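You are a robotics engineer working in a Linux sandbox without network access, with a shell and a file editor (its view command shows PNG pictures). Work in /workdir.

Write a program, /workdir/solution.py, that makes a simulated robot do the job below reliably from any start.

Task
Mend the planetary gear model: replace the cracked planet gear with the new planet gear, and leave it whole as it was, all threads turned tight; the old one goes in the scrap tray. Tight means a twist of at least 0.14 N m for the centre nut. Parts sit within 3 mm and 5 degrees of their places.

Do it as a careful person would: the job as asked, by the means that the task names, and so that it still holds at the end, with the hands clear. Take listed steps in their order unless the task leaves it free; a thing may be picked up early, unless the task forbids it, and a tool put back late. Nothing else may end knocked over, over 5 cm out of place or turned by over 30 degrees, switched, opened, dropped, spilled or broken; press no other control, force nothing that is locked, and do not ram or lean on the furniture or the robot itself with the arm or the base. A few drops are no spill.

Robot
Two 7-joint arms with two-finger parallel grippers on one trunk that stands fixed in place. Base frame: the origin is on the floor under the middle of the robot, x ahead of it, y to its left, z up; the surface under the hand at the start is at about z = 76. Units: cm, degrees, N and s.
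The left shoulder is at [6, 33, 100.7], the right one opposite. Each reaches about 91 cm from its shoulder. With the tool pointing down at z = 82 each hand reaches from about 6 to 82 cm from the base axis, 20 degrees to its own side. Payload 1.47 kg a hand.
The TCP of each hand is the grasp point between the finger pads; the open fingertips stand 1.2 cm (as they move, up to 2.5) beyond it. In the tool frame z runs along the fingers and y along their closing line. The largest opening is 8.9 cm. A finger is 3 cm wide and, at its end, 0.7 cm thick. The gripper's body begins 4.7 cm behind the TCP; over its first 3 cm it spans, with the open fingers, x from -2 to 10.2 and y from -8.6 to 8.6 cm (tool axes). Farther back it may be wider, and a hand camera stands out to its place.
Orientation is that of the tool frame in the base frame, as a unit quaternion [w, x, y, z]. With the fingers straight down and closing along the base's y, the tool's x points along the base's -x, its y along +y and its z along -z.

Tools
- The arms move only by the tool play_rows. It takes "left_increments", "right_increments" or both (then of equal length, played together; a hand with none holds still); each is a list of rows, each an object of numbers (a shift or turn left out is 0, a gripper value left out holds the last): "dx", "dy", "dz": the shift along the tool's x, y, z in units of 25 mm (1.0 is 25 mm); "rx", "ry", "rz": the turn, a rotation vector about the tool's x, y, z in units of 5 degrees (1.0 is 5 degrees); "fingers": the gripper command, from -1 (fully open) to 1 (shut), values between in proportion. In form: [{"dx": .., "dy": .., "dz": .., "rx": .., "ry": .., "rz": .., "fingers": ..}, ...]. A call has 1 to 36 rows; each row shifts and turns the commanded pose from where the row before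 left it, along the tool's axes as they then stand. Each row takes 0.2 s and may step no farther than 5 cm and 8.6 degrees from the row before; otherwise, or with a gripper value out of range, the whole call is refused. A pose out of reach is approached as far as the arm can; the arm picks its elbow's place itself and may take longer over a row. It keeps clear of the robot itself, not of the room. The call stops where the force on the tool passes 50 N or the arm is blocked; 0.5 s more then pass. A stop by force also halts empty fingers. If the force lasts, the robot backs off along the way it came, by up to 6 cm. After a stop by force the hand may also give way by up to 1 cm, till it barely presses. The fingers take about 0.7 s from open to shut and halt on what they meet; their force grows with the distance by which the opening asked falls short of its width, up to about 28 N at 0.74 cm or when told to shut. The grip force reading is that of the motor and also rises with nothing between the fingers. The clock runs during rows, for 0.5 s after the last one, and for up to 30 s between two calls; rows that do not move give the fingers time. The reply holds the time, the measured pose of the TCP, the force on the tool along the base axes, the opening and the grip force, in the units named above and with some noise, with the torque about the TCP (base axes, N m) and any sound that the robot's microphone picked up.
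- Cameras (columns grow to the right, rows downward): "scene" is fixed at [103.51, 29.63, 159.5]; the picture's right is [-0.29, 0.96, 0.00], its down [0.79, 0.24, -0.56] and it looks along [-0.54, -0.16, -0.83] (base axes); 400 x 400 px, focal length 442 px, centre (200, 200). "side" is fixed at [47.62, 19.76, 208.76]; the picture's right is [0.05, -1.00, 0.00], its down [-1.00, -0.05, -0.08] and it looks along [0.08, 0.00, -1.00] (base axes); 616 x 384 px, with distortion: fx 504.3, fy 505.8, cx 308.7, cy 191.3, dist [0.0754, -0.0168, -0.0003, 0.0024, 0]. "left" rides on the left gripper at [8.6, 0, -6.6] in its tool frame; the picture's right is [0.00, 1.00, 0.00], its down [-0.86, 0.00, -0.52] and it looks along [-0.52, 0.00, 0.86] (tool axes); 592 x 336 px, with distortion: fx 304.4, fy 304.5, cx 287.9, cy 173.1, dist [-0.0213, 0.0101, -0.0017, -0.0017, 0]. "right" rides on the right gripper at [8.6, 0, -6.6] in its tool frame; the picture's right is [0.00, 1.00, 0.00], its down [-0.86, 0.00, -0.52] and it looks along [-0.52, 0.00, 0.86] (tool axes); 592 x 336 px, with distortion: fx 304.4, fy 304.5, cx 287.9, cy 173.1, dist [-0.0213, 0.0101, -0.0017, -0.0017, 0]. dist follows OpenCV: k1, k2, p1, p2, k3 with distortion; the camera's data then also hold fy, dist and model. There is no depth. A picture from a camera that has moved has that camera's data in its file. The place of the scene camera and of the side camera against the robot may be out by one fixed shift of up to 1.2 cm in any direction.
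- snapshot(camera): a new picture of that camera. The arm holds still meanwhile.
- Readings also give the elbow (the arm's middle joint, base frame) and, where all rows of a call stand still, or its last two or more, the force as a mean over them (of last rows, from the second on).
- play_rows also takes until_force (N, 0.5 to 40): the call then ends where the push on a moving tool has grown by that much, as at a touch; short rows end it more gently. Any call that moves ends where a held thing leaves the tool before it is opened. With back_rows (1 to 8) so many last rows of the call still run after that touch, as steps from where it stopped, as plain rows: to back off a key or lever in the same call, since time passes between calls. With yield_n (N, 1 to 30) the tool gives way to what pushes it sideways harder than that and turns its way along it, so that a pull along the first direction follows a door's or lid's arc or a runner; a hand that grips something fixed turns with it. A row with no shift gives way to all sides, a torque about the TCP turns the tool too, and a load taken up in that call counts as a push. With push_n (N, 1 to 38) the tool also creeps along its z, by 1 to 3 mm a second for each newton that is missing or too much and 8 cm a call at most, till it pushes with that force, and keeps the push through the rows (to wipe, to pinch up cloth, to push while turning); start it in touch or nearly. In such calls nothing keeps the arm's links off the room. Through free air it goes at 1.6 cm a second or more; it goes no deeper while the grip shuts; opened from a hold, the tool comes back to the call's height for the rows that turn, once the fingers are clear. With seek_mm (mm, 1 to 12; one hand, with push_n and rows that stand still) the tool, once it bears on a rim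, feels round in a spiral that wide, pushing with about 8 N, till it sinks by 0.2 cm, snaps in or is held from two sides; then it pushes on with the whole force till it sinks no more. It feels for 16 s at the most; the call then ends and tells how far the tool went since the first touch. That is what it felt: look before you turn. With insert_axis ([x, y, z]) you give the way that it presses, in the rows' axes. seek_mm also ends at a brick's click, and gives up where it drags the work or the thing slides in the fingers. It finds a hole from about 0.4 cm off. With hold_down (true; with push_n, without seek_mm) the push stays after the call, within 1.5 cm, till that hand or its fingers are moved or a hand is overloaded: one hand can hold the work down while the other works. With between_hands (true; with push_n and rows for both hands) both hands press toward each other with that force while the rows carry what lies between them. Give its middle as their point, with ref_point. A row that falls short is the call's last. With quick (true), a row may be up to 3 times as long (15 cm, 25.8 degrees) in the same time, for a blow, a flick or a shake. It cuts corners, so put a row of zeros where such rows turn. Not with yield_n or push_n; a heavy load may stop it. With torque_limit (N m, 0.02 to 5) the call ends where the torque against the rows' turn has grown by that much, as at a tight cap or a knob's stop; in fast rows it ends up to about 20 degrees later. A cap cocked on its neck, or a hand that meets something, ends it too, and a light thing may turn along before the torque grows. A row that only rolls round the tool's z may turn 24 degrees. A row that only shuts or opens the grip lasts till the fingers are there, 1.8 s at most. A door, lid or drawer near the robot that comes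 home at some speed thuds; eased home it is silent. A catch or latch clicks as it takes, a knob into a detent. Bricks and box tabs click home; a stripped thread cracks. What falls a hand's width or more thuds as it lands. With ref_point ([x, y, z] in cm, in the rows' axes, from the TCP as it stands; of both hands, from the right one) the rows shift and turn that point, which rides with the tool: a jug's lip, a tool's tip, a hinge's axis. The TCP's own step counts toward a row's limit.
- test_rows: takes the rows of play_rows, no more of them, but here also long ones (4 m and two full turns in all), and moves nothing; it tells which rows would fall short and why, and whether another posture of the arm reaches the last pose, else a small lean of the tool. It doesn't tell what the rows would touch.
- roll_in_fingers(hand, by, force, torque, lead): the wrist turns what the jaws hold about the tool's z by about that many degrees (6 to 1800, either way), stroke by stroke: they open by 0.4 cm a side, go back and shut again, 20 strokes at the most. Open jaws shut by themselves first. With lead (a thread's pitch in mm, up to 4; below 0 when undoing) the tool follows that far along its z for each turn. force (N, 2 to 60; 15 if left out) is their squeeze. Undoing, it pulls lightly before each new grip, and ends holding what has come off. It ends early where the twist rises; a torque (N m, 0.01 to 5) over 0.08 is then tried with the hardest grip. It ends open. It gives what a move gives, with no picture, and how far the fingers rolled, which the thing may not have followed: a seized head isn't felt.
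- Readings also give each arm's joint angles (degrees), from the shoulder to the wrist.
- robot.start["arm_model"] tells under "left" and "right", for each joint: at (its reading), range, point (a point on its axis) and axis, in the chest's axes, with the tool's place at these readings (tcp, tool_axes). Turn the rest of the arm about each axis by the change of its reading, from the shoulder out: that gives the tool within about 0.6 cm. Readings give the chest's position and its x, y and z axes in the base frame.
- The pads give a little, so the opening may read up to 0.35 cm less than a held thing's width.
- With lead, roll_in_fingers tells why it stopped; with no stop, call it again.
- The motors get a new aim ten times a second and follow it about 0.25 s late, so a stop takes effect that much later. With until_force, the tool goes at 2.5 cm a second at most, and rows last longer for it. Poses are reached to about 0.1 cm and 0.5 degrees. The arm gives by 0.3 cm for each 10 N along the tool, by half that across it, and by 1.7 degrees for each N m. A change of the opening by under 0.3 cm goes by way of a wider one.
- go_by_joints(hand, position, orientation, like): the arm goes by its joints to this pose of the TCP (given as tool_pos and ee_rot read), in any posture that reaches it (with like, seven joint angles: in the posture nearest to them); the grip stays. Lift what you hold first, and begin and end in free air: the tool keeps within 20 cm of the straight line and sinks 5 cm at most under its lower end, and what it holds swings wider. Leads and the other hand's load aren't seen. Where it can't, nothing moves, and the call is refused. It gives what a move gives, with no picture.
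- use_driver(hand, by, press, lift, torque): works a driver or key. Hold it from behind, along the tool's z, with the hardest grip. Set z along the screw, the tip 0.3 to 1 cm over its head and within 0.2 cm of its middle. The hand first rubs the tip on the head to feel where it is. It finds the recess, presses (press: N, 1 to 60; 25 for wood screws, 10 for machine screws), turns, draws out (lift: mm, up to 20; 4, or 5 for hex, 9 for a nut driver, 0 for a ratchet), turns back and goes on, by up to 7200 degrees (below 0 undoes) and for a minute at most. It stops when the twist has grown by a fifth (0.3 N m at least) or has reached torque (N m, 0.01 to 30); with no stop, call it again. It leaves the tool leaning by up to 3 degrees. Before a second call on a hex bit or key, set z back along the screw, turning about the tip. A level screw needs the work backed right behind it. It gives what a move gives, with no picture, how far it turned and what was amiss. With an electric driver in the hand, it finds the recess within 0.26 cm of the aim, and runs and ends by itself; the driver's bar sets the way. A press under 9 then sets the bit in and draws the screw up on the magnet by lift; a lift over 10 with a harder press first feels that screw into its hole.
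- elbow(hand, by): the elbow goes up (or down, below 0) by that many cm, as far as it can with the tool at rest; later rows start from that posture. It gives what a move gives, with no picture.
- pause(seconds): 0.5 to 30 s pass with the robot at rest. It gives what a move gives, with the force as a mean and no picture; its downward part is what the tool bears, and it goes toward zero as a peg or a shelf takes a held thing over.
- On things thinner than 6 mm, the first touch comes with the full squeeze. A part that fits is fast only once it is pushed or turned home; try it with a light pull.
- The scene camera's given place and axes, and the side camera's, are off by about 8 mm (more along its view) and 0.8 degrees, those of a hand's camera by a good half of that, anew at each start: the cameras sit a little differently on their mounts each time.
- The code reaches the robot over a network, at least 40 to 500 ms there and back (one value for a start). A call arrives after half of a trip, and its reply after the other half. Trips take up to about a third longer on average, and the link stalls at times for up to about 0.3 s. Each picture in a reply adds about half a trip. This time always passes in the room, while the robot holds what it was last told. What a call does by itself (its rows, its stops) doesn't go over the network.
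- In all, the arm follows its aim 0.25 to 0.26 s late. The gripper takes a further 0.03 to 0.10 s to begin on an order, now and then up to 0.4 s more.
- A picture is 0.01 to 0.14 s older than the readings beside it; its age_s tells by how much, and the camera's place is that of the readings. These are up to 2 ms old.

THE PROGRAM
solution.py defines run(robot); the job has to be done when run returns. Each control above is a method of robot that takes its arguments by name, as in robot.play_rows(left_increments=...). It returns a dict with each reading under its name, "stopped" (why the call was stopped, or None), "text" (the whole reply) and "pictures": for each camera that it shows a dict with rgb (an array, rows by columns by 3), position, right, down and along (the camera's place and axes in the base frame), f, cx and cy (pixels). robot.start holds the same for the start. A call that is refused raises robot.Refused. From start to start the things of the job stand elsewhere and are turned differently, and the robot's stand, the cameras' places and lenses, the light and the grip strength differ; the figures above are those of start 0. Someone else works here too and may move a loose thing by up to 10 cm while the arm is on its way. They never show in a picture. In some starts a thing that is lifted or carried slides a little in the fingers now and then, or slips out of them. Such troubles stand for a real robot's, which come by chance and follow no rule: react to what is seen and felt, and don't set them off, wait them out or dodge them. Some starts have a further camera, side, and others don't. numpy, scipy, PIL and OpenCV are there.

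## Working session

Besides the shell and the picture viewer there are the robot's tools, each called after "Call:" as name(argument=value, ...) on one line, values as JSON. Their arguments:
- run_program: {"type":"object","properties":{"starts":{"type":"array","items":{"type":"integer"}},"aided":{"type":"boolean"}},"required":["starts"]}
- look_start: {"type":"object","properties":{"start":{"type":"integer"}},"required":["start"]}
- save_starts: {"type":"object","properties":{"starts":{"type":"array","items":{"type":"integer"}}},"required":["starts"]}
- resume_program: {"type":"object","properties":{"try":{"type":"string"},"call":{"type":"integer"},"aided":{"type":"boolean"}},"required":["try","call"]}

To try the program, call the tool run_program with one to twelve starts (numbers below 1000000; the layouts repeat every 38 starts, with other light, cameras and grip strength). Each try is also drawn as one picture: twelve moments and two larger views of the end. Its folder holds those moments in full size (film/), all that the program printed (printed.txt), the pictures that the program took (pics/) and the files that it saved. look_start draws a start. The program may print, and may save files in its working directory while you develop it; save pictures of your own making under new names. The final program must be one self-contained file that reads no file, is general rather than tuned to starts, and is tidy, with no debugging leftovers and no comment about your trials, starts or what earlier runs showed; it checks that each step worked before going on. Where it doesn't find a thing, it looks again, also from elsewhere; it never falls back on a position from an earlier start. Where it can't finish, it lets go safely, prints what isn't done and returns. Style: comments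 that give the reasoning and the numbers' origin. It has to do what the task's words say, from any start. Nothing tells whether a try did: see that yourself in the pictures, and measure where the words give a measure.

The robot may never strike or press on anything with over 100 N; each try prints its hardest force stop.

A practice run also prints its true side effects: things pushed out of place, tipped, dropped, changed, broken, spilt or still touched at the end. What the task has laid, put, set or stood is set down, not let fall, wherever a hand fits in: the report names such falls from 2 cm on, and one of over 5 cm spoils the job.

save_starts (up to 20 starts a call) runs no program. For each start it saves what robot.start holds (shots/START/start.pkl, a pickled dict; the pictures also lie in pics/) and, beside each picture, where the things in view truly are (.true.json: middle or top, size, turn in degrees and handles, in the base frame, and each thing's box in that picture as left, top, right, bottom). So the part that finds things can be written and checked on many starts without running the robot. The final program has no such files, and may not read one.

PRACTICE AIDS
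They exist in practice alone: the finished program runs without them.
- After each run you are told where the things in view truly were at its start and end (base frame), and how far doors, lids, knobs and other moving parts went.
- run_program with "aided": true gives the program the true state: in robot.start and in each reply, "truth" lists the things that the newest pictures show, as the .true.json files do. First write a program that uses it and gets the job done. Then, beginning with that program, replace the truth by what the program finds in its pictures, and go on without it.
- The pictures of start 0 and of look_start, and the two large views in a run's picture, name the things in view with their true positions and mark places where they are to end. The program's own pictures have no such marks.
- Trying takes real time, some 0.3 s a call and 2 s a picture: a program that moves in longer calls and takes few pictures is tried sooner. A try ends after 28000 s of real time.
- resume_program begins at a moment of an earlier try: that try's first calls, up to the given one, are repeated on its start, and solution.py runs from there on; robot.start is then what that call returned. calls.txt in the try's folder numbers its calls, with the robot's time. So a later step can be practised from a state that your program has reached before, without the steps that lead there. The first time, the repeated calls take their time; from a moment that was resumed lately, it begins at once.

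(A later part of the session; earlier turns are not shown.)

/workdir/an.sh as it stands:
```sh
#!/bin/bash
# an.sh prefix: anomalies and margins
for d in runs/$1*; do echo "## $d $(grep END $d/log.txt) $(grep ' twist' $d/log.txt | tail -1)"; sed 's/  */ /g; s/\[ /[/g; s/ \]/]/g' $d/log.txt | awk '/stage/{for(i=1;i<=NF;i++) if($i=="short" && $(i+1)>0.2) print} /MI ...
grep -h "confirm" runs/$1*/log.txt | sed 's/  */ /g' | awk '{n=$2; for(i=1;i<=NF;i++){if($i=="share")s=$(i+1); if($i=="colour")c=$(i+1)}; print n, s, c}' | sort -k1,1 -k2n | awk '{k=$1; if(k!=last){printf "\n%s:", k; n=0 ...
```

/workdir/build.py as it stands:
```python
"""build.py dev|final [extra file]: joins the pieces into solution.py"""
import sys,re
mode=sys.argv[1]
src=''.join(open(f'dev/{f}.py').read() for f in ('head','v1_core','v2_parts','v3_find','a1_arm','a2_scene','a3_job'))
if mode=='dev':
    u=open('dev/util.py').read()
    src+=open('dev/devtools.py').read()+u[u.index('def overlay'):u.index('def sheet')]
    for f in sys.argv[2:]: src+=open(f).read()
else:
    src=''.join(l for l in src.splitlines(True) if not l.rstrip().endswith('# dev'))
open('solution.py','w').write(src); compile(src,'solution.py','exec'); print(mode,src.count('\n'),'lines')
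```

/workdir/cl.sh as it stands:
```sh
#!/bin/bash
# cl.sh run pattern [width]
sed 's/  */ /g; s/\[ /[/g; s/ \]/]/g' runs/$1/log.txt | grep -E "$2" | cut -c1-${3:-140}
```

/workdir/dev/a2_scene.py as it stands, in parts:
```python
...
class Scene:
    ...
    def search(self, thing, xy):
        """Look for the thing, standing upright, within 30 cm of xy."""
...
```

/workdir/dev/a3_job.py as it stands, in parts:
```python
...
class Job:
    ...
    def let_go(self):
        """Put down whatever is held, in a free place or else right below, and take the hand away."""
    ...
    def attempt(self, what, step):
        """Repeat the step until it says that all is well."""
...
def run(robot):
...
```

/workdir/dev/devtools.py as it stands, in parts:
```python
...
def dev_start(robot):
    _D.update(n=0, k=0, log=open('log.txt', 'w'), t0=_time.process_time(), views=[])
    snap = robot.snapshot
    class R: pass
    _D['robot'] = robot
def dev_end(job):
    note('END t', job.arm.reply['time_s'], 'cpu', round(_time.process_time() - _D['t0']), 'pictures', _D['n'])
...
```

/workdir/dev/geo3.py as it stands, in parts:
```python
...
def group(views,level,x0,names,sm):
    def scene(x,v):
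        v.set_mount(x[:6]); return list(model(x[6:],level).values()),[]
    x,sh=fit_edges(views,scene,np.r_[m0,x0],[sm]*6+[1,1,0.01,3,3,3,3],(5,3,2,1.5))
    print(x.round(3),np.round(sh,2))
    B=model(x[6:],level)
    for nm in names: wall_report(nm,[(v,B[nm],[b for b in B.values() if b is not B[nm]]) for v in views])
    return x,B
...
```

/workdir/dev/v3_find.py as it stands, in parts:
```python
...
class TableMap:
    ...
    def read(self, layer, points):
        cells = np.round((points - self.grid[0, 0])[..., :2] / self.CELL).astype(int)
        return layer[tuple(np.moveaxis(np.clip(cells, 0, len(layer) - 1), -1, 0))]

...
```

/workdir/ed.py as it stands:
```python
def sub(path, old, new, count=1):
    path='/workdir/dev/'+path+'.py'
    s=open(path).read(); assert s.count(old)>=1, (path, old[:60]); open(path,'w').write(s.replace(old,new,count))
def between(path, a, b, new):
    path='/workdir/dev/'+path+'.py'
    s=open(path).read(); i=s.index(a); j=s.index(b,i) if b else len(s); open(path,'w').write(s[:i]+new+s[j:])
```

```bash
cd /workdir; python - <<'E'
from ed import *
between('a3_job','def run(robot):',None,'''def run(robot):
    dev_start(robot)  # dev
    job = Job(robot)
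    steps = job.steps()
    try:
        while steps:
            job.attempt(*steps[0])
            del steps[0]
    except Unfinished as reason:
        print(f"Stopped because {reason}.")
    finally:
        job.let_go()
        print(f"Not done: {'; '.join(what for what, _ in steps)}." if steps else "The gear model is mended.")
    dev_end(job)  # dev
''')
E
python build.py dev; awk 'length>108' dev/a3_job.py | grep -v '# dev$'
```

```text
dev 2061 lines
        print(f"Not done: {'; '.join(what for what, _ in steps)}." if steps else "The gear model is mended.")
```

```bash
cd /workdir; python - <<'E'
from ed import *
sub('a3_job','''        print(f"Not done: {'; '.join(what for what, _ in steps)}." if steps else "The gear model is mended.")
''','''        undone = "; ".join(what for what, _ in steps)
        print(f"Not done: {undone}." if undone else "The gear model is mended.")
''')
E
python build.py dev
```

```text
dev 2062 lines
```

Call:
run_program(starts=[100,101,102,103,104,105,106,107,108,109,110,111])

```text
start 100: the program ran to its end; ended at 1101 s after 633 calls; force stops 0; side effects: none; picture: runs/036_start100/film.png
truly, at the start (base frame, cm): planet carrier middle [61.8, 16.0, 80.3], turned -90.0 degrees; sun gear middle [61.8, 16.0, 81.3], turned -90.0 degrees; planet gear middle [54.2, -7.8, 77.2], turned 23.0 degrees; planet gear middle [64.7, 17.7, 80.0], turned -42.0 degrees; planet gear middle [58.9, 17.7, 80.1], turned 174.0 degrees; three-armed spider middle [61.8, 15.2, 81.7], turned -90.0 degrees; sun crank middle [63.8, 14.8, 84.2], turned -30.0 degrees; crank collar middle [61.8, 16.0, 84.3], turned -90.0 degrees; centre nut middle [61.8, 16.0, 85.6], turned -90.0 degrees; cracked planet gear middle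 [61.8, 12.6, 80.0], turned 102.0 degrees; scrap tray top [69.7, 39.4, 76.4], turned -98.0 degrees; planetary gear board middle [61.0, 16.0, 81.0], turned -90.0 degrees; dust cloth middle [51.2, -30.1, 76.1]
truly, at the end (base frame, cm): planet carrier middle [61.8, 16.0, 80.3], turned -89.0 degrees; sun gear middle [61.8, 16.0, 81.3], turned -88.0 degrees; planet gear middle [61.9, 12.6, 80.0], turned -42.0 degrees; planet gear middle [64.7, 17.7, 80.0], turned -42.0 degrees; planet gear middle [58.9, 17.6, 80.1], turned 174.0 degrees; three-armed spider middle [61.8, 15.2, 81.7], turned -89.0 degrees; sun crank middle [63.9, 14.9, 84.2], turned -28.0 degrees; crank collar middle [61.8, 16.0, 84.3], turned -90.0 degrees; centre nut middle [61.8, 16.0, 85.6], turned -93.0 degrees; cracked planet gear middle [70.2, 39.3, 77.5], turned 102.0 degrees; scrap tray top [69.7, 39.4, 76.4], turned -98.0 degrees; scrap tray middle [69.7, 39.4, 77.5], turned -98.0 degrees; planetary gear board middle [61.0, 16.0, 81.0], turned -89.0 degrees; dust cloth middle [51.2, -30.1, 76.1]
The gear model is mended.

start 101: the program ran to its end; ended at 1270 s after 637 calls; force stops 0; side effects: none; picture: runs/036_start101/film.png
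truly, at the start (base frame, cm): planet carrier middle [46.8, 16.0, 80.3], turned -90.0 degrees; sun gear middle [46.8, 16.0, 81.3], turned -90.0 degrees; planet gear middle [52.1, -8.0, 77.2], turned -138.0 degrees; planet gear middle [49.7, 17.7, 80.0], turned -42.0 degrees; planet gear middle [43.9, 17.7, 80.1], turned 174.0 degrees; three-armed spider middle [46.8, 15.1, 81.7], turned -90.0 degrees; sun crank middle [48.8, 14.8, 84.2], turned -30.0 degrees; crank collar middle [46.8, 16.0, 84.3], turned -90.0 degrees; centre nut middle [46.8, 16.0, 85.6], turned -90.0 degrees; cracked planet gear middle [46.8, 12.6, 80.0], turned 102.0 degrees; scrap tray top [38.9, 39.2, 76.4], turned -62.0 degrees; scrap tray middle [38.9, 39.2, 77.5], turned -62.0 degrees; planetary gear board middle [46.0, 16.0, 81.0], turned -90.0 degrees; dust cloth middle [36.2, -30.1, 76.1]
truly, at the end (base frame, cm): planet carrier middle [46.8, 16.0, 80.3], turned -91.0 degrees; sun gear middle [46.8, 16.0, 81.3], turned -92.0 degrees; planet gear middle [46.7, 12.6, 80.0], turned 175.0 degrees; planet gear middle [49.7, 17.6, 80.0], turned -42.0 degrees; planet gear middle [43.9, 17.7, 80.1], turned 175.0 degrees; three-armed spider middle [46.8, 15.1, 81.7], turned -91.0 degrees; sun crank middle [48.8, 14.7, 84.2], turned -32.0 degrees; crank collar middle [46.8, 16.0, 84.3], turned -91.0 degrees; centre nut middle [46.8, 16.0, 85.6], turned -146.0 degrees; cracked planet gear middle [39.0, 39.3, 77.5], turned 102.0 degrees; scrap tray top [38.9, 39.2, 76.4], turned -62.0 degrees; scrap tray middle [38.9, 39.2, 77.5], turned -62.0 degrees; planetary gear board middle [46.0, 16.0, 81.0], turned -90.0 degrees; dust cloth middle [36.2, -30.1, 76.1]
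truly, parts that move: cam follower slides from -40 (shut) to 12 (open) mm: -0.6 at the start, -0.6 to -0.6 on the way, -0.6 at the end; cam crank turns from 0 (shut) to 360 (open) degrees: -0 at the start, -0 to -0 on the way, -0 at the end
The gear model is mended.

start 102: the program ran to its end; ended at 1242 s after 648 calls; force stops 0; side effects: none; picture: runs/036_start102/film.png
truly, at the start (base frame, cm): planet carrier middle [46.8, 16.0, 80.3], turned -90.0 degrees; sun gear middle [46.8, 16.0, 81.3], turned -90.0 degrees; planet gear middle [50.4, -1.0, 77.2], turned -134.0 degrees; planet gear middle [49.7, 17.7, 80.0], turned -42.0 degrees; planet gear middle [43.9, 17.7, 80.1], turned 174.0 degrees; three-armed spider middle [46.8, 15.1, 81.7], turned -90.0 degrees; sun crank middle [48.8, 14.8, 84.2], turned -30.0 degrees; crank collar middle [46.8, 16.0, 84.3], turned -90.0 degrees; centre nut middle [46.8, 16.0, 85.6], turned -90.0 degrees; cracked planet gear middle [46.8, 12.6, 80.0], turned 102.0 degrees; scrap tray top [41.2, 37.4, 76.4], turned -61.0 degrees; scrap tray middle [41.2, 37.4, 77.5], turned -61.0 degrees; planetary gear board middle [46.0, 16.0, 81.0], turned -90.0 degrees
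truly, at the end (base frame, cm): planet carrier middle [46.8, 16.0, 80.3], turned -91.0 degrees; sun gear middle [46.8, 16.0, 81.3], turned -90.0 degrees; planet gear middle [46.8, 12.6, 80.0], turned 175.0 degrees; planet gear middle [49.8, 17.6, 80.0], turned -42.0 degrees; planet gear middle [43.9, 17.7, 80.1], turned 174.0 degrees; three-armed spider middle [46.8, 15.1, 81.7], turned -91.0 degrees; sun crank middle [48.9, 14.8, 84.2], turned -30.0 degrees; crank collar middle [46.8, 16.0, 84.3], turned -91.0 degrees; centre nut middle [46.8, 16.0, 85.6], turned -154.0 degrees; cracked planet gear middle [41.6, 37.6, 77.5], turned 103.0 degrees; scrap tray top [41.2, 37.4, 76.4], turned -61.0 degrees; scrap tray middle [41.2, 37.4, 77.5], turned -61.0 degrees; planetary gear board middle [46.0, 16.0, 81.0], turned -90.0 degrees; dust cloth middle [36.2, -30.1, 76.1]
truly, parts that move: cam crank turns from 0 (shut) to 360 (open) degrees: -0 at the start, -0 to -0 on the way, -0 at the end
The gear model is mended.

start 103: the program ran to its end; ended at 1220 s after 656 calls; force stops 0; side effects: none; picture: runs/036_start103/film.png
truly, at the start (base frame, cm): planet carrier middle [56.8, 16.0, 80.3], turned -90.0 degrees; sun gear middle [56.8, 16.0, 81.3], turned -90.0 degrees; planet gear middle [65.3, 1.2, 77.2], turned 140.0 degrees; planet gear middle [59.7, 17.7, 80.0], turned -42.0 degrees; planet gear middle [53.9, 17.7, 80.1], turned 174.0 degrees; three-armed spider middle [56.8, 15.1, 81.7], turned -90.0 degrees; sun crank middle [58.8, 14.8, 84.2], turned -30.0 degrees; crank collar middle [56.8, 16.0, 84.3], turned -90.0 degrees; centre nut middle [56.8, 16.0, 85.6], turned -90.0 degrees; cracked planet gear middle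 [56.8, 12.6, 80.0], turned 102.0 degrees; scrap tray top [73.5, 27.8, 76.4], turned -100.0 degrees; planetary gear board middle [56.0, 16.0, 81.0], turned -90.0 degrees; dust cloth middle [46.2, -30.2, 76.1]
truly, at the end (base frame, cm): planet carrier middle [56.8, 16.0, 80.3], turned -90.0 degrees; planet gear middle [56.8, 12.6, 80.0], turned 78.0 degrees; planet gear middle [59.8, 17.6, 80.0], turned -42.0 degrees; planet gear middle [53.9, 17.6, 80.1], turned 174.0 degrees; three-armed spider middle [56.8, 15.1, 81.7], turned -90.0 degrees; sun crank middle [58.9, 14.8, 84.2], turned -30.0 degrees; centre nut middle [56.9, 16.0, 85.6], turned -148.0 degrees; cracked planet gear middle [73.6, 27.8, 77.5], turned 103.0 degrees; scrap tray top [73.5, 27.8, 76.4], turned -100.0 degrees; scrap tray middle [73.5, 27.8, 77.5], turned -100.0 degrees; planetary gear board middle [56.1, 16.0, 81.0], turned -90.0 degrees; dust cloth middle [46.2, -30.2, 76.1]; cam model middle [93.8, -2.0, 91.0], turned -90.0 degrees
The gear model is mended.

start 104: the program ran to its end; ended at 1140 s after 668 calls; force stops 0; side effects: none; picture: runs/036_start104/film.png
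truly, at the start (base frame, cm): planet carrier middle [71.8, 21.0, 80.3], turned -90.0 degrees; sun gear middle [71.8, 21.0, 81.3], turned -90.0 degrees; planet gear middle [64.2, 1.4, 77.2], turned 73.0 degrees; planet gear middle [74.7, 22.7, 80.0], turned -42.0 degrees; planet gear middle [68.9, 22.7, 80.1], turned 174.0 degrees; three-armed spider middle [71.8, 20.1, 81.7], turned -90.0 degrees; sun crank middle [73.8, 19.8, 84.2], turned -30.0 degrees; crank collar middle [71.8, 21.0, 84.3], turned -90.0 degrees; centre nut middle [71.8, 21.0, 85.6], turned -90.0 degrees; cracked planet gear middle [71.8, 17.6, 80.0], turned 102.0 degrees; scrap tray top [73.0, 40.3, 76.4], turned -103.0 degrees; scrap tray middle [73.0, 40.3, 77.5], turned -103.0 degrees; dust cloth middle [61.2, -25.2, 76.1]
truly, at the end (base frame, cm): planet carrier middle [71.8, 21.0, 80.3], turned -90.0 degrees; sun gear middle [71.8, 21.1, 81.3], turned -90.0 degrees; planet gear middle [71.8, 17.7, 80.0], turned 6.0 degrees; planet gear middle [74.7, 22.7, 80.0], turned -42.0 degrees; planet gear middle [68.9, 22.7, 80.1], turned 174.0 degrees; three-armed spider middle [71.8, 20.2, 81.7], turned -90.0 degrees; sun crank middle [73.9, 19.9, 84.2], turned -30.0 degrees; crank collar middle [71.8, 21.0, 84.3], turned -82.0 degrees; centre nut middle [71.8, 21.0, 85.6], turned -27.0 degrees; cracked planet gear middle [73.2, 40.5, 77.5], turned 102.0 degrees; scrap tray top [73.0, 40.3, 76.4], turned -103.0 degrees; scrap tray middle [73.0, 40.3, 77.5], turned -103.0 degrees; planetary gear board middle [71.0, 21.0, 81.0], turned -90.0 degrees; dust cloth middle [61.2, -25.2, 76.1]
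While screwing the nut on: the centre nut has slid in the fingers; trying again.
The gear model is mended.

start 105: the program ran to its end; ended at 1073 s after 586 calls; force stops 0; side effects: none; picture: runs/036_start105/film.png
truly, at the start (base frame, cm): planet carrier middle [56.8, 16.0, 80.3], turned -90.0 degrees; sun gear middle [56.8, 16.0, 81.3], turned -90.0 degrees; planet gear middle [52.1, -2.7, 77.2], turned -109.0 degrees; planet gear middle [59.7, 17.7, 80.0], turned -42.0 degrees; planet gear middle [53.9, 17.7, 80.1], turned 174.0 degrees; three-armed spider middle [56.8, 15.1, 81.7], turned -90.0 degrees; sun crank middle [58.8, 14.8, 84.2], turned -30.0 degrees; crank collar middle [56.8, 16.0, 84.3], turned -90.0 degrees; centre nut middle [56.8, 16.0, 85.6], turned -90.0 degrees; cracked planet gear middle [56.8, 12.6, 80.0], turned 102.0 degrees; scrap tray top [52.8, 38.5, 76.4], turned -77.0 degrees; scrap tray middle [52.8, 38.5, 77.5], turned -77.0 degrees; planetary gear board middle [56.0, 16.0, 81.0], turned -90.0 degrees; dust cloth middle [46.2, -30.2, 76.1]
truly, at the end (base frame, cm): planet carrier middle [56.8, 16.0, 80.3], turned -90.0 degrees; sun gear middle [56.8, 16.0, 81.3], turned -89.0 degrees; planet gear middle [56.8, 12.6, 80.0], turned -161.0 degrees; planet gear middle [59.7, 17.7, 80.0], turned -42.0 degrees; planet gear middle [53.9, 17.6, 80.1], turned 174.0 degrees; three-armed spider middle [56.8, 15.1, 81.7], turned -89.0 degrees; sun crank middle [58.9, 14.8, 84.2], turned -29.0 degrees; crank collar middle [56.8, 16.0, 84.3], turned -87.0 degrees; centre nut middle [56.8, 16.0, 85.6], turned -143.0 degrees; cracked planet gear middle [52.9, 38.6, 77.5], turned 111.0 degrees; scrap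 tray top [52.8, 38.5, 76.4], turned -77.0 degrees; scrap tray middle [52.8, 38.5, 77.5], turned -77.0 degrees; planetary gear board middle [56.0, 16.0, 81.0], turned -90.0 degrees; dust cloth middle [46.2, -30.2, 76.1]
The gear model is mended.

start 106: the program ran to its end; ended at 1085 s after 643 calls; force stops 0; side effects: none; picture: runs/036_start106/film.png
truly, at the start (base frame, cm): planet carrier middle [66.8, 21.0, 80.3], turned -90.0 degrees; sun gear middle [66.8, 21.0, 81.3], turned -90.0 degrees; planet gear middle [72.0, 1.3, 77.2], turned -149.0 degrees; planet gear middle [69.7, 22.7, 80.0], turned -42.0 degrees; planet gear middle [63.9, 22.7, 80.1], turned 174.0 degrees; three-armed spider middle [66.8, 20.2, 81.7], turned -90.0 degrees; sun crank middle [68.8, 19.8, 84.2], turned -30.0 degrees; crank collar middle [66.8, 21.0, 84.3], turned -90.0 degrees; centre nut middle [66.8, 21.0, 85.6], turned -90.0 degrees; cracked planet gear middle [66.8, 17.6, 80.0], turned 102.0 degrees; scrap tray top [78.6, 38.9, 76.4], turned -92.0 degrees; dust cloth middle [56.2, -25.1, 76.1]; planetary gear board middle [66.0, 21.0, 81.0], turned -90.0 degrees
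truly, at the end (base frame, cm): planet carrier middle [66.8, 21.0, 80.3], turned -90.0 degrees; sun gear middle [66.8, 21.0, 81.3], turned -89.0 degrees; planet gear middle [66.8, 17.7, 80.0], turned 124.0 degrees; planet gear middle [69.7, 22.7, 80.0], turned -43.0 degrees; planet gear middle [63.8, 22.7, 80.1], turned 173.0 degrees; three-armed spider middle [66.8, 20.2, 81.7], turned -90.0 degrees; sun crank middle [68.9, 19.9, 84.2], turned -29.0 degrees; crank collar middle [66.8, 21.0, 84.3], turned -85.0 degrees; centre nut middle [66.8, 21.0, 85.6], turned -149.0 degrees; cracked planet gear middle [77.1, 38.7, 77.5], turned -164.0 degrees; scrap tray top [78.6, 38.9, 76.4], turned -92.0 degrees; scrap tray middle [78.6, 38.9, 77.5], turned -92.0 degrees; planetary gear board middle [66.0, 21.0, 81.0], turned -90.0 degrees; dust cloth middle [56.2, -25.1, 76.1]
While putting the new planet gear on: the new planet gear needs another grip; trying again.
The gear model is mended.

start 107: the program ran to its end; ended at 1043 s after 610 calls; force stops 0; side effects: none; picture: runs/036_start107/film.png
truly, at the start (base frame, cm): planet carrier middle [71.8, 21.0, 80.3], turned -90.0 degrees; sun gear middle [71.8, 21.0, 81.3], turned -90.0 degrees; planet gear middle [72.8, 3.9, 77.2], turned 0.0 degrees; planet gear middle [74.7, 22.7, 80.0], turned -42.0 degrees; planet gear middle [68.9, 22.7, 80.1], turned 174.0 degrees; three-armed spider middle [71.8, 20.1, 81.7], turned -90.0 degrees; sun crank middle [73.8, 19.8, 84.2], turned -30.0 degrees; crank collar middle [71.8, 21.0, 84.3], turned -90.0 degrees; centre nut middle [71.8, 21.0, 85.6], turned -90.0 degrees; cracked planet gear middle [71.8, 17.6, 80.0], turned 102.0 degrees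; scrap tray top [73.4, 41.5, 76.4], turned -77.0 degrees
truly, at the end (base frame, cm): planet carrier middle [71.8, 21.0, 80.3], turned -89.0 degrees; sun gear middle [71.8, 21.0, 81.3], turned -88.0 degrees; planet gear middle [71.9, 17.6, 80.0], turned -67.0 degrees; planet gear middle [74.7, 22.7, 80.0], turned -43.0 degrees; planet gear middle [68.9, 22.6, 80.1], turned 173.0 degrees; three-armed spider middle [71.8, 20.1, 81.7], turned -89.0 degrees; sun crank middle [73.9, 19.9, 84.2], turned -28.0 degrees; centre nut middle [71.8, 21.0, 85.6], turned -81.0 degrees; cracked planet gear middle [73.3, 41.6, 77.5], turned 103.0 degrees; scrap tray top [73.4, 41.5, 76.4], turned -77.0 degrees; scrap tray middle [73.4, 41.5, 77.5], turned -77.0 degrees; planetary gear board middle [71.0, 21.0, 81.0], turned -90.0 degrees; dust cloth middle [61.2, -25.2, 76.1]
The gear model is mended.

start 108: the program ran to its end; ended at 1121 s after 625 calls; force stops 0; side effects: none; picture: runs/036_start108/film.png
truly, at the start (base frame, cm): planet carrier middle [56.8, 26.0, 80.3], turned -90.0 degrees; sun gear middle [56.8, 26.0, 81.3], turned -90.0 degrees; planet gear middle [50.3, 6.6, 77.2], turned 170.0 degrees; planet gear middle [59.7, 27.7, 80.0], turned -42.0 degrees; planet gear middle [53.9, 27.7, 80.1], turned 174.0 degrees; three-armed spider middle [56.8, 25.1, 81.7], turned -90.0 degrees; sun crank middle [58.8, 24.8, 84.2], turned -30.0 degrees; crank collar middle [56.8, 26.0, 84.3], turned -90.0 degrees; centre nut middle [56.8, 26.0, 85.6], turned -90.0 degrees; cracked planet gear middle [56.8, 22.6, 80.0], turned 102.0 degrees; scrap tray top [66.8, 49.4, 76.4], turned -118.0 degrees; planetary gear board middle [56.0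, 26.0, 81.0], turned -90.0 degrees; dust cloth middle [46.2, -20.2, 76.1]
truly, at the end (base frame, cm): planet carrier middle [56.9, 26.0, 80.3], turned -91.0 degrees; sun gear middle [56.9, 26.0, 81.3], turned -91.0 degrees; planet gear middle [56.8, 22.7, 80.0], turned 101.0 degrees; planet gear middle [59.9, 27.6, 80.0], turned -43.0 degrees; planet gear middle [54.0, 27.8, 80.1], turned 173.0 degrees; three-armed spider middle [56.9, 25.2, 81.7], turned -91.0 degrees; sun crank middle [58.9, 24.8, 84.2], turned -31.0 degrees; crank collar middle [56.9, 26.0, 84.3], turned -89.0 degrees; centre nut middle [56.9, 26.0, 85.6], turned -36.0 degrees; cracked planet gear middle [66.8, 49.5, 77.5], turned 102.0 degrees; scrap tray top [66.8, 49.4, 76.4], turned -118.0 degrees; scrap tray middle [66.8, 49.4, 77.5], turned -118.0 degrees; planetary gear board middle [56.1, 26.1, 81.0], turned -91.0 degrees; dust cloth middle [46.2, -20.2, 76.1]; finished geneva sample middle [55.5, -58.0, 79.8], turned -90.0 degrees
truly, parts that move: cam follower slides from -40 (shut) to 12 (open) mm: -0.6 at the start, -0.6 to -0.6 on the way, -0.6 at the end; cam crank turns from 0 (shut) to 360 (open) degrees: -0 at the start, -0 to -0 on the way, -0 at the end
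The gear model is mended.

start 109: the program ran to its end; ended at 1239 s after 680 calls; force stops 0; side effects: none; picture: runs/036_start109/film.png
truly, at the start (base frame, cm): planet carrier middle [56.8, 16.0, 80.3], turned -90.0 degrees; sun gear middle [56.8, 16.0, 81.3], turned -90.0 degrees; planet gear middle [61.2, -8.2, 77.2], turned 124.0 degrees; planet gear middle [59.7, 17.7, 80.0], turned -42.0 degrees; planet gear middle [53.9, 17.7, 80.1], turned 174.0 degrees; three-armed spider middle [56.8, 15.1, 81.7], turned -90.0 degrees; sun crank middle [58.8, 14.8, 84.2], turned -30.0 degrees; crank collar middle [56.8, 16.0, 84.3], turned -90.0 degrees; centre nut middle [56.8, 16.0, 85.6], turned -90.0 degrees; cracked planet gear middle [56.8, 12.6, 80.0], turned 102.0 degrees; scrap tray top [67.0, 34.2, 76.4], turned -86.0 degrees; planetary gear board middle [56.0, 16.0, 81.0], turned -90.0 degrees; scrap tray middle [67.0, 34.2, 77.5], turned -86.0 degrees
truly, at the end (base frame, cm): planet carrier middle [56.8, 16.0, 80.3], turned -91.0 degrees; sun gear middle [56.8, 16.0, 81.3], turned -90.0 degrees; planet gear middle [56.7, 12.6, 80.0], turned 53.0 degrees; planet gear middle [59.8, 17.6, 80.0], turned -44.0 degrees; planet gear middle [53.9, 17.7, 80.1], turned 172.0 degrees; three-armed spider middle [56.8, 15.1, 81.7], turned -91.0 degrees; sun crank middle [58.9, 14.8, 84.2], turned -30.0 degrees; crank collar middle [56.8, 16.0, 84.3], turned -99.0 degrees; centre nut middle [56.8, 16.0, 85.6], turned 29.0 degrees; cracked planet gear middle [67.2, 34.3, 77.5], turned 104.0 degrees; scrap tray top [67.0, 34.2, 76.4], turned -86.0 degrees; scrap tray middle [67.0, 34.2, 77.5], turned -86.0 degrees; planetary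 gear board middle [56.0, 16.0, 81.0], turned -91.0 degrees; dust cloth middle [46.2, -30.2, 76.1]
While screwing the nut on: the centre nut has slid in the fingers; trying again.
The gear model is mended.

start 110: the program ran to its end; ended at 1062 s after 640 calls; force stops 0; side effects: none; picture: runs/036_start110/film.png
truly, at the start (base frame, cm): planet carrier middle [56.8, 16.0, 80.3], turned -90.0 degrees; sun gear middle [56.8, 16.0, 81.3], turned -90.0 degrees; planet gear middle [53.6, -11.7, 77.2], turned 117.0 degrees; planet gear middle [59.7, 17.7, 80.0], turned -42.0 degrees; planet gear middle [53.9, 17.7, 80.1], turned 174.0 degrees; three-armed spider middle [56.8, 15.1, 81.7], turned -90.0 degrees; sun crank middle [58.8, 14.8, 84.2], turned -30.0 degrees; crank collar middle [56.8, 16.0, 84.3], turned -90.0 degrees; centre nut middle [56.8, 16.0, 85.6], turned -90.0 degrees; cracked planet gear middle [56.8, 12.6, 80.0], turned 102.0 degrees; scrap tray top [64.3, 36.5, 76.4], turned -106.0 degrees; planetary gear board middle [56.0, 16.0, 81.0], turned -90.0 degrees; dust cloth middle [46.2, -30.2, 76.1]
truly, at the end (base frame, cm): planet carrier middle [56.8, 16.0, 80.3], turned -91.0 degrees; sun gear middle [56.8, 16.0, 81.3], turned -94.0 degrees; planet gear middle [56.7, 12.6, 80.0], turned 56.0 degrees; planet gear middle [59.7, 17.6, 80.0], turned -40.0 degrees; planet gear middle [53.9, 17.7, 80.1], turned 176.0 degrees; three-armed spider middle [56.8, 15.1, 81.7], turned -91.0 degrees; sun crank middle [58.7, 14.7, 84.2], turned -34.0 degrees; crank collar middle [56.8, 16.0, 84.3], turned -87.0 degrees; centre nut middle [56.8, 16.0, 85.6], turned -151.0 degrees; cracked planet gear middle [64.3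, 36.6, 77.5], turned 104.0 degrees; scrap tray top [64.3, 36.5, 76.4], turned -106.0 degrees; scrap tray middle [64.3, 36.5, 77.5], turned -106.0 degrees; planetary gear board middle [56.0, 16.0, 81.0], turned -90.0 degrees; dust cloth middle [46.2, -30.2, 76.1]
truly, parts that move: cam crank turns from 0 (shut) to 360 (open) degrees: -0 at the start, -0 to -0 on the way, -0 at the end
The gear model is mended.

start 111: the program ran to its end; ended at 1195 s after 638 calls; force stops 0; side effects: none; picture: runs/036_start111/film.png
truly, at the start (base frame, cm): planet carrier middle [61.8, 16.0, 80.3], turned -90.0 degrees; sun gear middle [61.8, 16.0, 81.3], turned -90.0 degrees; planet gear middle [62.7, -4.0, 77.2], turned -107.0 degrees; planet gear middle [64.7, 17.7, 80.0], turned -42.0 degrees; planet gear middle [58.9, 17.7, 80.1], turned 174.0 degrees; three-armed spider middle [61.8, 15.1, 81.7], turned -90.0 degrees; sun crank middle [63.8, 14.8, 84.2], turned -30.0 degrees; crank collar middle [61.8, 16.0, 84.3], turned -90.0 degrees; centre nut middle [61.8, 16.0, 85.6], turned -90.0 degrees; cracked planet gear middle [61.8, 12.6, 80.0], turned 102.0 degrees; scrap tray top [72.8, 37.8, 76.4], turned -75.0 degrees; planetary gear board middle [61.0, 16.0, 81.0], turned -90.0 degrees; dust cloth middle [51.2, -30.2, 76.1]
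truly, at the end (base frame, cm): planet carrier middle [61.8, 16.0, 80.3], turned -91.0 degrees; sun gear middle [61.8, 16.0, 81.3], turned -94.0 degrees; planet gear middle [61.8, 12.6, 80.0], turned -160.0 degrees; planet gear middle [64.8, 17.6, 80.0], turned -40.0 degrees; planet gear middle [58.9, 17.7, 80.1], turned 176.0 degrees; three-armed spider middle [61.8, 15.2, 81.7], turned -91.0 degrees; sun crank middle [63.8, 14.7, 84.2], turned -34.0 degrees; crank collar middle [61.8, 16.0, 84.3], turned -94.0 degrees; centre nut middle [61.8, 16.0, 85.6], turned -145.0 degrees; cracked planet gear middle [72.7, 37.7, 77.5], turned 102.0 degrees; scrap tray top [72.8, 37.8, 76.4], turned -75.0 degrees; scrap tray middle [72.8, 37.8, 77.5], turned -75.0 degrees; planetary gear board middle [61.0, 16.0, 81.0], turned -90.0 degrees; dust cloth middle [51.2, -30.2, 76.1]
truly, parts that move: cam crank turns from 0 (shut) to 360 (open) degrees: -0 at the start, -0 to -0 on the way, -0 at the end; cam follower slides from -40 (shut) to 12 (open) mm: -0.6 at the start, -0.6 to -0.6 on the way, -0.6 at the end
The gear model is mended.
```

```bash
cd /workdir; for s in 110 111; do echo "## $s"; ./cl.sh 036_start$s "survey |=====|model \[|confirm sun crank" 150 | awk '/putting the spider/{p=1} /^survey/{print} p{print}'; done
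```

```text
## 110
survey [0.16 -0.12 0.43 0.05 0.08 0.36] [56.8 15.98 75.99 -90.34 -0.05 -0.11 60. -0.86] [0.81 0.93 0.7 0.8 0.73 0.71 0.57 0.72 0.89 0.7 0.96 0.69]
===== putting the spider on t 554.7
 model [56.76 16.07 75.99 -89.32 -2.07 4.05 50.12 0.23] [0.82 1. 0.8 0.79 0.82 0.96 0.69 0.71]
 model [56.75 16.05 75.99 -89.36 -1.88 3.52 50.84 0.23] [0.84 0.73 0.74 0.61 0.57 0.58 0.56 0.8]
 model [56.77 16.07 75.99 -89.2 -1.66 3.13 51.49 0.23] [0.75 0.87 0.67 0.88 0.63 0.81 0.85 0.7]
===== putting the sun crank on t 617.4
 model [56.79 16.07 75.99 -89.2 -1.68 3.22 51.09 0.23] [0.74 0.83 0.67 0.85 0.65 0.78 0.85 0.68 0.89]
 confirm sun crank [49.85 33.35 75.99] -29.8 tilt 0.0 share 0.7 colour 1.0
 model [56.76 16.08 75.99 -89.31 -1.45 3.15 52.01 0.23] [0.83 0.98 0.78 0.82 0. 0.79 0. 0.77 0.71]
 model [56.76 16.06 75.99 -89.37 -0.89 1.89 54.62 0.23] [0.74 0.99 0.58 0.81 0.67 0.74 0.69 0.67 0.86]
 confirm sun crank [56.76 16.06 82.54] -33.7 tilt 1.3 share 0.83 colour 1.0
===== putting the crank collar on t 689.5
 model [56.78 16.09 75.99 -89.24 -0.99 1.73 54.35 0.23] [0.7 1. 0.7 0.84 0.58 0.73 0.85 0.91 0.86 0.55]
 model [56.76 16.08 75.99 -89.15 -1.09 1.88 54.3 0.23] [0.68 0.94 0.67 0.81 0.58 0.72 0.66 0.9 0.91 0.63]
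===== screwing the nut on t 742.1
 model [56.78 16.05 75.99 -89.38 -0.96 2.08 54.8 0.22] [0.79 0.97 0.72 0.8 0.59 0.54 0.33 0.68 0.89 0.71 0.87]
 model [56.77 15.98 75.99 -90.25 -0.86 1.63 55.27 0.22] [0.81 0.99 0.58 0.56 0.2 0.77 0.47 0.73 0.88 0.77 0.9]
===== checking that the cracked gear is still in the tray t 1046.8
## 111
survey [0.28 0.16 0.41 -0.52 0.31 0.] [61.78 15.98 76.03 -89.93 -0.01 -0.05 60.06 3.53] [0.82 0.95 0.72 0.81 0.73 0.71 0.46 0.76 0.9 0.68 0.9 0.73]
===== putting the spider on t 611.0
 model [61.72 16.11 76.03 -89.57 -1.08 2.24 54.27 3.51] [0.81 1. 0.77 0.83 0.76 0.96 0.67 0.79]
 model [61.75 16.09 76.03 -89.77 -0.96 2.25 54.83 3.51] [0.81 0.61 0.78 0.76 0.62 0.6 0.55 0.83]
 model [61.74 16.1 76.03 -89.65 -1.14 2.21 54.2 3.51] [0.77 0.89 0.64 0.78 0.64 0.73 0.71 0.77]
===== putting the sun crank on t 682.5
 model [61.73 16.11 76.03 -89.58 -1.24 2.02 53.86 3.51] [0.78 0.88 0.7 0.76 0.62 0.76 0.77 0.79 0.94]
 confirm sun crank [44.74 17.84 76.03] -30.3 tilt 0.0 share 0.8 colour 1.0
 model [61.74 16.08 76.03 -89.59 -1.19 2.12 54.01 3.51] [0.8 0.95 0.77 0.82 0. 0.73 0. 0.79 0.9]
 model [61.74 16.1 76.03 -89.59 -1.02 1.76 54.72 3.51] [0.78 0.99 0.63 0.76 0.69 0.72 0.67 0.75 0.89]
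 confirm sun crank [61.74 16.09 82.54] -33.7 tilt 1.7 share 0.83 colour 0.99
===== putting the crank collar on t 756.9
 model [61.75 16.1 76.03 -89.48 -1. 1.73 54.73 3.51] [0.7 0.96 0.73 0.78 0.68 0.73 0.76 0.92 0.87 0.58]
 model [61.76 16.1 76.03 -89.45 -1.09 1.67 54.47 3.51] [0.69 0.93 0.77 0.88 0.41 0.72 0.66 0.88 0.92 0.64]
===== screwing the nut on t 820.0
 model [61.73 16.08 76.03 -89.61 -0.91 1.55 55.16 3.61] [0.81 0.99 0.81 0.86 0.71 0.53 0.4 0.93 0.87 0.79 0.7]
 model [61.8 16. 76.03 -89.94 -0.99 1.68 54.78 3.64] [0.75 1. 0.69 0.53 0.4 0.75 0. 0.84 0.91 0.7 0.95]
===== checking that the cracked gear is still in the tray t 1174.2
```

```bash
cd /workdir; ./an.sh 036 130
```

```text
## runs/036_start100 END t 1100.7 cpu 146 pictures 66    twist 145.3 0.254
 stage centre nut 0 [0. 0. 0.] short 0.45 off(tool) [-0.02 0.13] F [0.1 -0.5 -0.6]
 STOP 1029.6 stopped in row 21 (left hand): the torque grew by the amount asked; the commanded pose is now the measured one [] [61
## runs/036_start101 END t 1269.8 cpu 143 pictures 67    twist 152.3 0.243
 stage crank collar 0 [0. 0. 0.] short 1.22 off(tool) [0.02 0.01] F [0.1 -0.4 -0.8]
 stage centre nut 0 [0. 0. 0.] short 0.37 off(tool) [-0.03 0.08] F [-0.7 -0.6 0.6]
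 STOP 1191.3 stopped in row 21 (left hand): the torque grew by the amount asked; the commanded pose is now the measured one [] [46
## runs/036_start102 END t 1242.2 cpu 145 pictures 66    twist 145.1 0.236
 stage centre nut 0 [0. 0. 0.] short 0.41 off(tool) [0.11 -0.07] F [-1. 0.8 -0.5]
 STOP 1156.5 stopped in row 22 (left hand): the torque grew by the amount asked; the commanded pose is now the measured one [] [46
## runs/036_start103 END t 1219.4 cpu 151 pictures 66    twist 147.1 0.391
 stage spider 0 [0. 0. 0.] short 0.8 off(tool) [0.1 0.03] F [-0.3 -0.1 -0.4]
 STOP 1109.0 stopped in row 21 (left hand): the torque grew by the amount asked; the commanded pose is now the measured one [] [56
## runs/036_start104 END t 1139.8 cpu 151 pictures 70    twist 147.3 0.264
 stage crank collar 0 [0. 0. 0.] short 0.29 off(tool) [0.04 0.] F [3.3 0.2 -0.7]
MISHAP screwing the nut on the centre nut has slid in the fingers
 STOP 1053.2 stopped in row 21 (left hand): the torque grew by the amount asked; the commanded pose is now the measured one [] [71
## runs/036_start105 END t 1073.2 cpu 146 pictures 66    twist 154.2 0.24
 STOP 1011.9 stopped in row 21 (left hand): the torque grew by the amount asked; the commanded pose is now the measured one [] [56
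## runs/036_start106 END t 1084.9 cpu 152 pictures 70    twist 148.1 0.344
MISHAP putting the new planet gear on the new planet gear needs another grip
 STOP 1012.5 stopped in row 21 (left hand): the torque grew by the amount asked; the commanded pose is now the measured one [] [66
## runs/036_start107 END t 1043.2 cpu 146 pictures 66    twist 155.2 0.24
 STOP 983.8 stopped in row 21 (left hand): the torque grew by the amount asked; the commanded pose is now the measured one [] [71.
## runs/036_start108 END t 1120.9 cpu 151 pictures 67    twist 139.7 0.317
 STOP 1029.2 stopped in row 21 (left hand): the torque grew by the amount asked; the commanded pose is now the measured one [] [56
## runs/036_start109 END t 1238.8 cpu 155 pictures 70    twist 145.1 0.266
 stage sun crank 1 [0. 0. 0.] short 0.22 off(tool) [-0.01 0.] F [4.5 -2.1 -0.4]
MISHAP screwing the nut on the centre nut has slid in the fingers
 STOP 1124.0 stopped in row 21 (left hand): the torque grew by the amount asked; the commanded pose is now the measured one [] [56
## runs/036_start110 END t 1062.5 cpu 144 pictures 66    twist 145.6 0.345
 stage sun crank 1 [0. 0. 0.] short 1.11 off(tool) [0.1 -0.01] F [0.3 0.7 -0.2]
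 STOP 981.9 stopped in row 21 (left hand): the torque grew by the amount asked; the commanded pose is now the measured one [] [56.
## runs/036_start111 END t 1194.7 cpu 145 pictures 66    twist 150.2 0.246
 STOP 1092.3 stopped in row 20 (left hand): the torque grew by the amount asked; the commanded pose is now the measured one [] [61

centre: 0.67/0.83 0.69/0.82 0.71/0.83 0.71/0.83 0.72/0.81 0.72/0.83
cracked: 0.72/0.97 0.74/0.98 0.76/0.94 0.76/0.97 0.76/0.97 0.76/1.0
crank: 0.61/0.84 0.62/0.93 0.64/0.91 0.65/0.92 0.67/0.91 0.69/0.9
gear: 0.66/0.78 0.66/0.81 0.67/0.82 0.67/0.85 0.67/0.88 0.68/0.83
new: 0.75/1.0 0.76/1.0 0.76/1.0 0.76/1.0 0.77/1.0 0.77/1.0
scrap: 0.44/0.87 0.49/0.88 0.53/0.88 0.53/0.94 0.57/0.86 0.57/0.88
spider: 0.56/1.0 0.57/1.0 0.59/1.0 0.61/1.0 0.62/1.0 0.63/1.0
sun: 0.64/0.99 0.65/1.0 0.67/0.97 0.7/0.98 0.7/1.0 0.71/1.0
```

```bash
cd /workdir; for s in 111 110; do ./cl.sh 036_start$s "." 170 | awk '/putting the sun crank/{p=1} /putting the crank collar/{p=0} p{print}' | grep -vE "in mesh|carry|pose cost"; done; grep -n "torque_limit" runs/036_start111/calls.txt | head -3 | cut -c1-400
```

```text
===== putting the sun crank on t 682.5
 look 48 t 686.9 [61.7 16.2 91.] yaw 179 lean [0. 0.] w 7.23 J [2 25 18 94 -8 62 21] stray 15
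 model [61.73 16.11 76.03 -89.58 -1.24 2.02 53.86 3.51] [0.78 0.88 0.7 0.76 0.62 0.76 0.77 0.79 0.94]
 raised? [-0. 0. 1.02] 0.54
 look 49 t 694.5 [44.7 19.9 109.] yaw 161 lean [-8. -24.] w 8.88 J [0 -34 15 135 13 54 -10] stray 19
 look 50 t 698.6 [44.8 17.9 91.] yaw 161 lean [0. 0.] w 8.88 J [-3 -7 24 134 4 52 0] stray 24
 confirm sun crank [44.74 17.84 76.03] -30.3 tilt 0.0 share 0.8 colour 1.0
 settled 5 [-0.06 -0.01 -0.02]
grip [44.68 17.83 78.72] 150 [-0. -0.] w 2.46 2.43 F [-0.8 -0.7 0.6]
 look 51 t 716.0 [44.7 17.8 78.7] yaw 150 lean [-0. -0.] w 2.43 J [-1 10 22 140 -7 31 -3] stray 22
 grasp [0.12 0.01 2.69] share 0.84 tilt 0.0 off axis 
 look 52 t 728.4 [61.6 16.1 89.3] yaw 144 lean [0. 0.] w 2.43 J [1 27 19 95 -10 60 -12] stray 16
 slide px 0.49 share 0.79 w 2.43
 model [61.74 16.08 76.03 -89.59 -1.19 2.12 54.01 3.51] [0.8 0.95 0.77 0.82 0. 0.73 0. 0.79 0.9]
 settled 5 [-0.03 0.08 -0.1]
 stage sun crank 0 [0. 0. 0.] short 0.01 off(tool) [-0.07 -0.07] F [0.4 -0.2 -0.6]
 settled 5 [0.05 0.02 0.03]
 stage sun crank 1 [0. 0. 0.] short 0.11 off(tool) [0.02 -0.02] F [1.5 0.1 -1.2]
 look 53 t 756.9 [61.8 16.1 91.] yaw 150 lean [0. 0.] w 3.77 J [2 25 18 94 -9 62 -8] stray 15
 model [61.74 16.1 76.03 -89.59 -1.02 1.76 54.72 3.51] [0.78 0.99 0.63 0.76 0.69 0.72 0.67 0.75 0.89]
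 confirm sun crank [61.74 16.09 82.54] -33.7 tilt 1.7 share 0.83 colour 0.99
===== putting the sun crank on t 617.4
 look 48 t 620.5 [57. 16. 91.1] yaw 180 lean [0. 0.] w 7.25 J [12 16 7 106 -3 58 20] stray 6
 model [56.79 16.07 75.99 -89.2 -1.68 3.22 51.09 0.23] [0.74 0.83 0.67 0.85 0.65 0.78 0.85 0.68 0.89]
 raised? [-0.01 -0. 0.83] 0.56
 look 49 t 627.1 [44.6 26.2 109.] yaw 170 lean [-4. -25.] w 8.87 J [10 -37 0 138 0 54 0] stray 0
 look 50 t 631.0 [50. 33.4 91.1] yaw 170 lean [0. 0.] w 8.87 J [6 -2 -6 129 -1 53 -10] stray 7
 confirm sun crank [49.85 33.35 75.99] -29.8 tilt 0.0 share 0.7 colour 1.0
 settled 1 [0.02 -0.02 0.03]
grip [49.87 33.34 78.73] 150 [-0. -0.] w 2.46 2.44 F [-0.6 -1.2 0.1]
 look 51 t 641.3 [49.9 33.3 78.7] yaw 150 lean [-0. -0.] w 2.44 J [6 12 -6 135 2 32 -32] stray 6
 grasp [0.02 0.01 2.74] share 0.76 tilt 0.0 off axis 
 look 52 t 655.2 [56.7 16. 89.3] yaw 142 lean [0. -0.] w 2.44 J [16 17 2 108 -1 55 -18] stray 2
 slide px 0.96 share 0.71 w 2.44
 model [56.76 16.08 75.99 -89.31 -1.45 3.15 52.01 0.23] [0.83 0.98 0.78 0.82 0. 0.79 0. 0.77 0.71]
 settled 5 [-0.02 -0.1 -0.05]
 stage sun crank 0 [0. 0. 0.] short -0.14 off(tool) [0.02 -0.07] F [-0.2 -0.6 0.2]
 settled 5 [-0.02 -0.02 -0.01]
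 stage sun crank 1 [0. 0. 0.] short 1.11 off(tool) [0.1 -0.01] F [0.3 0.7 -0.2]
 settled 5 [-0.02 0.03 0.01]
 stage sun crank 1 [0. 0. 0.] short 0.15 off(tool) [0. -0.02] F [3.3 1.1 -2.1]
 look 53 t 689.5 [56.8 16.2 91.] yaw 151 lean [0. 0.] w 3.76 J [17 15 2 108 0 57 -10] stray 1
 model [56.76 16.06 75.99 -89.37 -0.89 1.89 54.62 0.23] [0.74 0.99 0.58 0.81 0.67 0.74 0.69 0.67 0.86]
 confirm sun crank [56.76 16.06 82.54] -33.7 tilt 1.3 share 0.83 colour 1.0
```

```bash
cd /workdir; for d in runs/036_start* runs/031_start* runs/026_start*; do python - "$d" <<'E'
import sys,re
d=sys.argv[1]; L=open(d+'/log.txt').read().split('\n')
def st(l): return [float(v) for v in re.search(r'\[(.*?)\]',l).group(1).split()]
sv=[l for l in L if l.startswith('survey')][-1]; a=[float(v) for v in re.findall(r'\[(.*?)\]',sv)[1].split()]
i=[k for k,l in enumerate(L) if 'putting the sun crank' in l][0]; j=[k for k,l in enumerate(L) if 'putting the crank collar' in l][0]
ms=[st(l) for l in L[i:j] if l.strip().startswith('model')]
cf=[l for l in L[i:j] if 'confirm sun crank' in l][-1]
last=[st(l) for l in L[j:] if l.strip().startswith('model')][-1]
print(d[5:], 'before %.1f after %.1f'%(ms[-2][6]-a[6], ms[-1][6]-a[6]), 'crank vs sun %.1f'%(float(re.search(r'\] (\S+)',cf).group(1))-ms[-1][3]-ms[-1][6]), 'end %.1f'%(last[6]-a[6]))
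E
done
```

```text
036_start100 before 3.0 after 2.3 crank vs sun -2.3 end 3.3
036_start101 before -6.2 after -3.8 crank vs sun 2.2 end -4.6
036_start102 before -8.9 after -2.6 crank vs sun 2.6 end -2.5
036_start103 before 0.2 after 0.4 crank vs sun -0.7 end 1.1
036_start104 before -0.6 after -0.5 crank vs sun -0.1 end -0.2
036_start105 before 0.7 after 0.4 crank vs sun -0.2 end -0.1
036_start106 before 1.8 after 1.1 crank vs sun -1.4 end 2.8
036_start107 before 3.0 after 2.7 crank vs sun -2.1 end 4.2
036_start108 before -0.2 after 0.8 crank vs sun -1.2 end 1.6
036_start109 before 0.6 after 1.1 crank vs sun -0.1 end 1.6
036_start110 before -8.0 after -5.4 crank vs sun 1.1 end -4.7
036_start111 before -6.1 after -5.3 crank vs sun 1.2 end -5.3
031_start39 before -5.7 after -4.5 crank vs sun 1.2 end -3.4
031_start40 before 0.3 after 0.4 crank vs sun -1.1 end 1.2
031_start41 before -7.6 after -5.5 crank vs sun 4.5 end -7.1
031_start45 before -0.9 after -0.1 crank vs sun -1.5 end 0.9
026_start15 before 2.9 after 1.6 crank vs sun -1.1 end 3.1
026_start19 before 8.6 after 2.1 crank vs sun -1.7 end 3.2
026_start20 before 0.9 after 0.8 crank vs sun -0.4 end 1.6
026_start21 before 3.6 after 3.5 crank vs sun -3.5 end 5.6
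026_start22 before -2.4 after -2.2 crank vs sun 1.5 end -2.6
026_start23 before -2.1 after -1.4 crank vs sun 0.9 end -1.9
026_start24 before -1.2 after -0.6 crank vs sun -0.5 end 2.8
026_start25 before -0.7 after -0.8 crank vs sun -0.4 end -0.9
026_start26 before 3.5 after 3.0 crank vs sun -2.3 end 6.2
026_start27 before 1.5 after 1.6 crank vs sun -0.7 end 2.3
```

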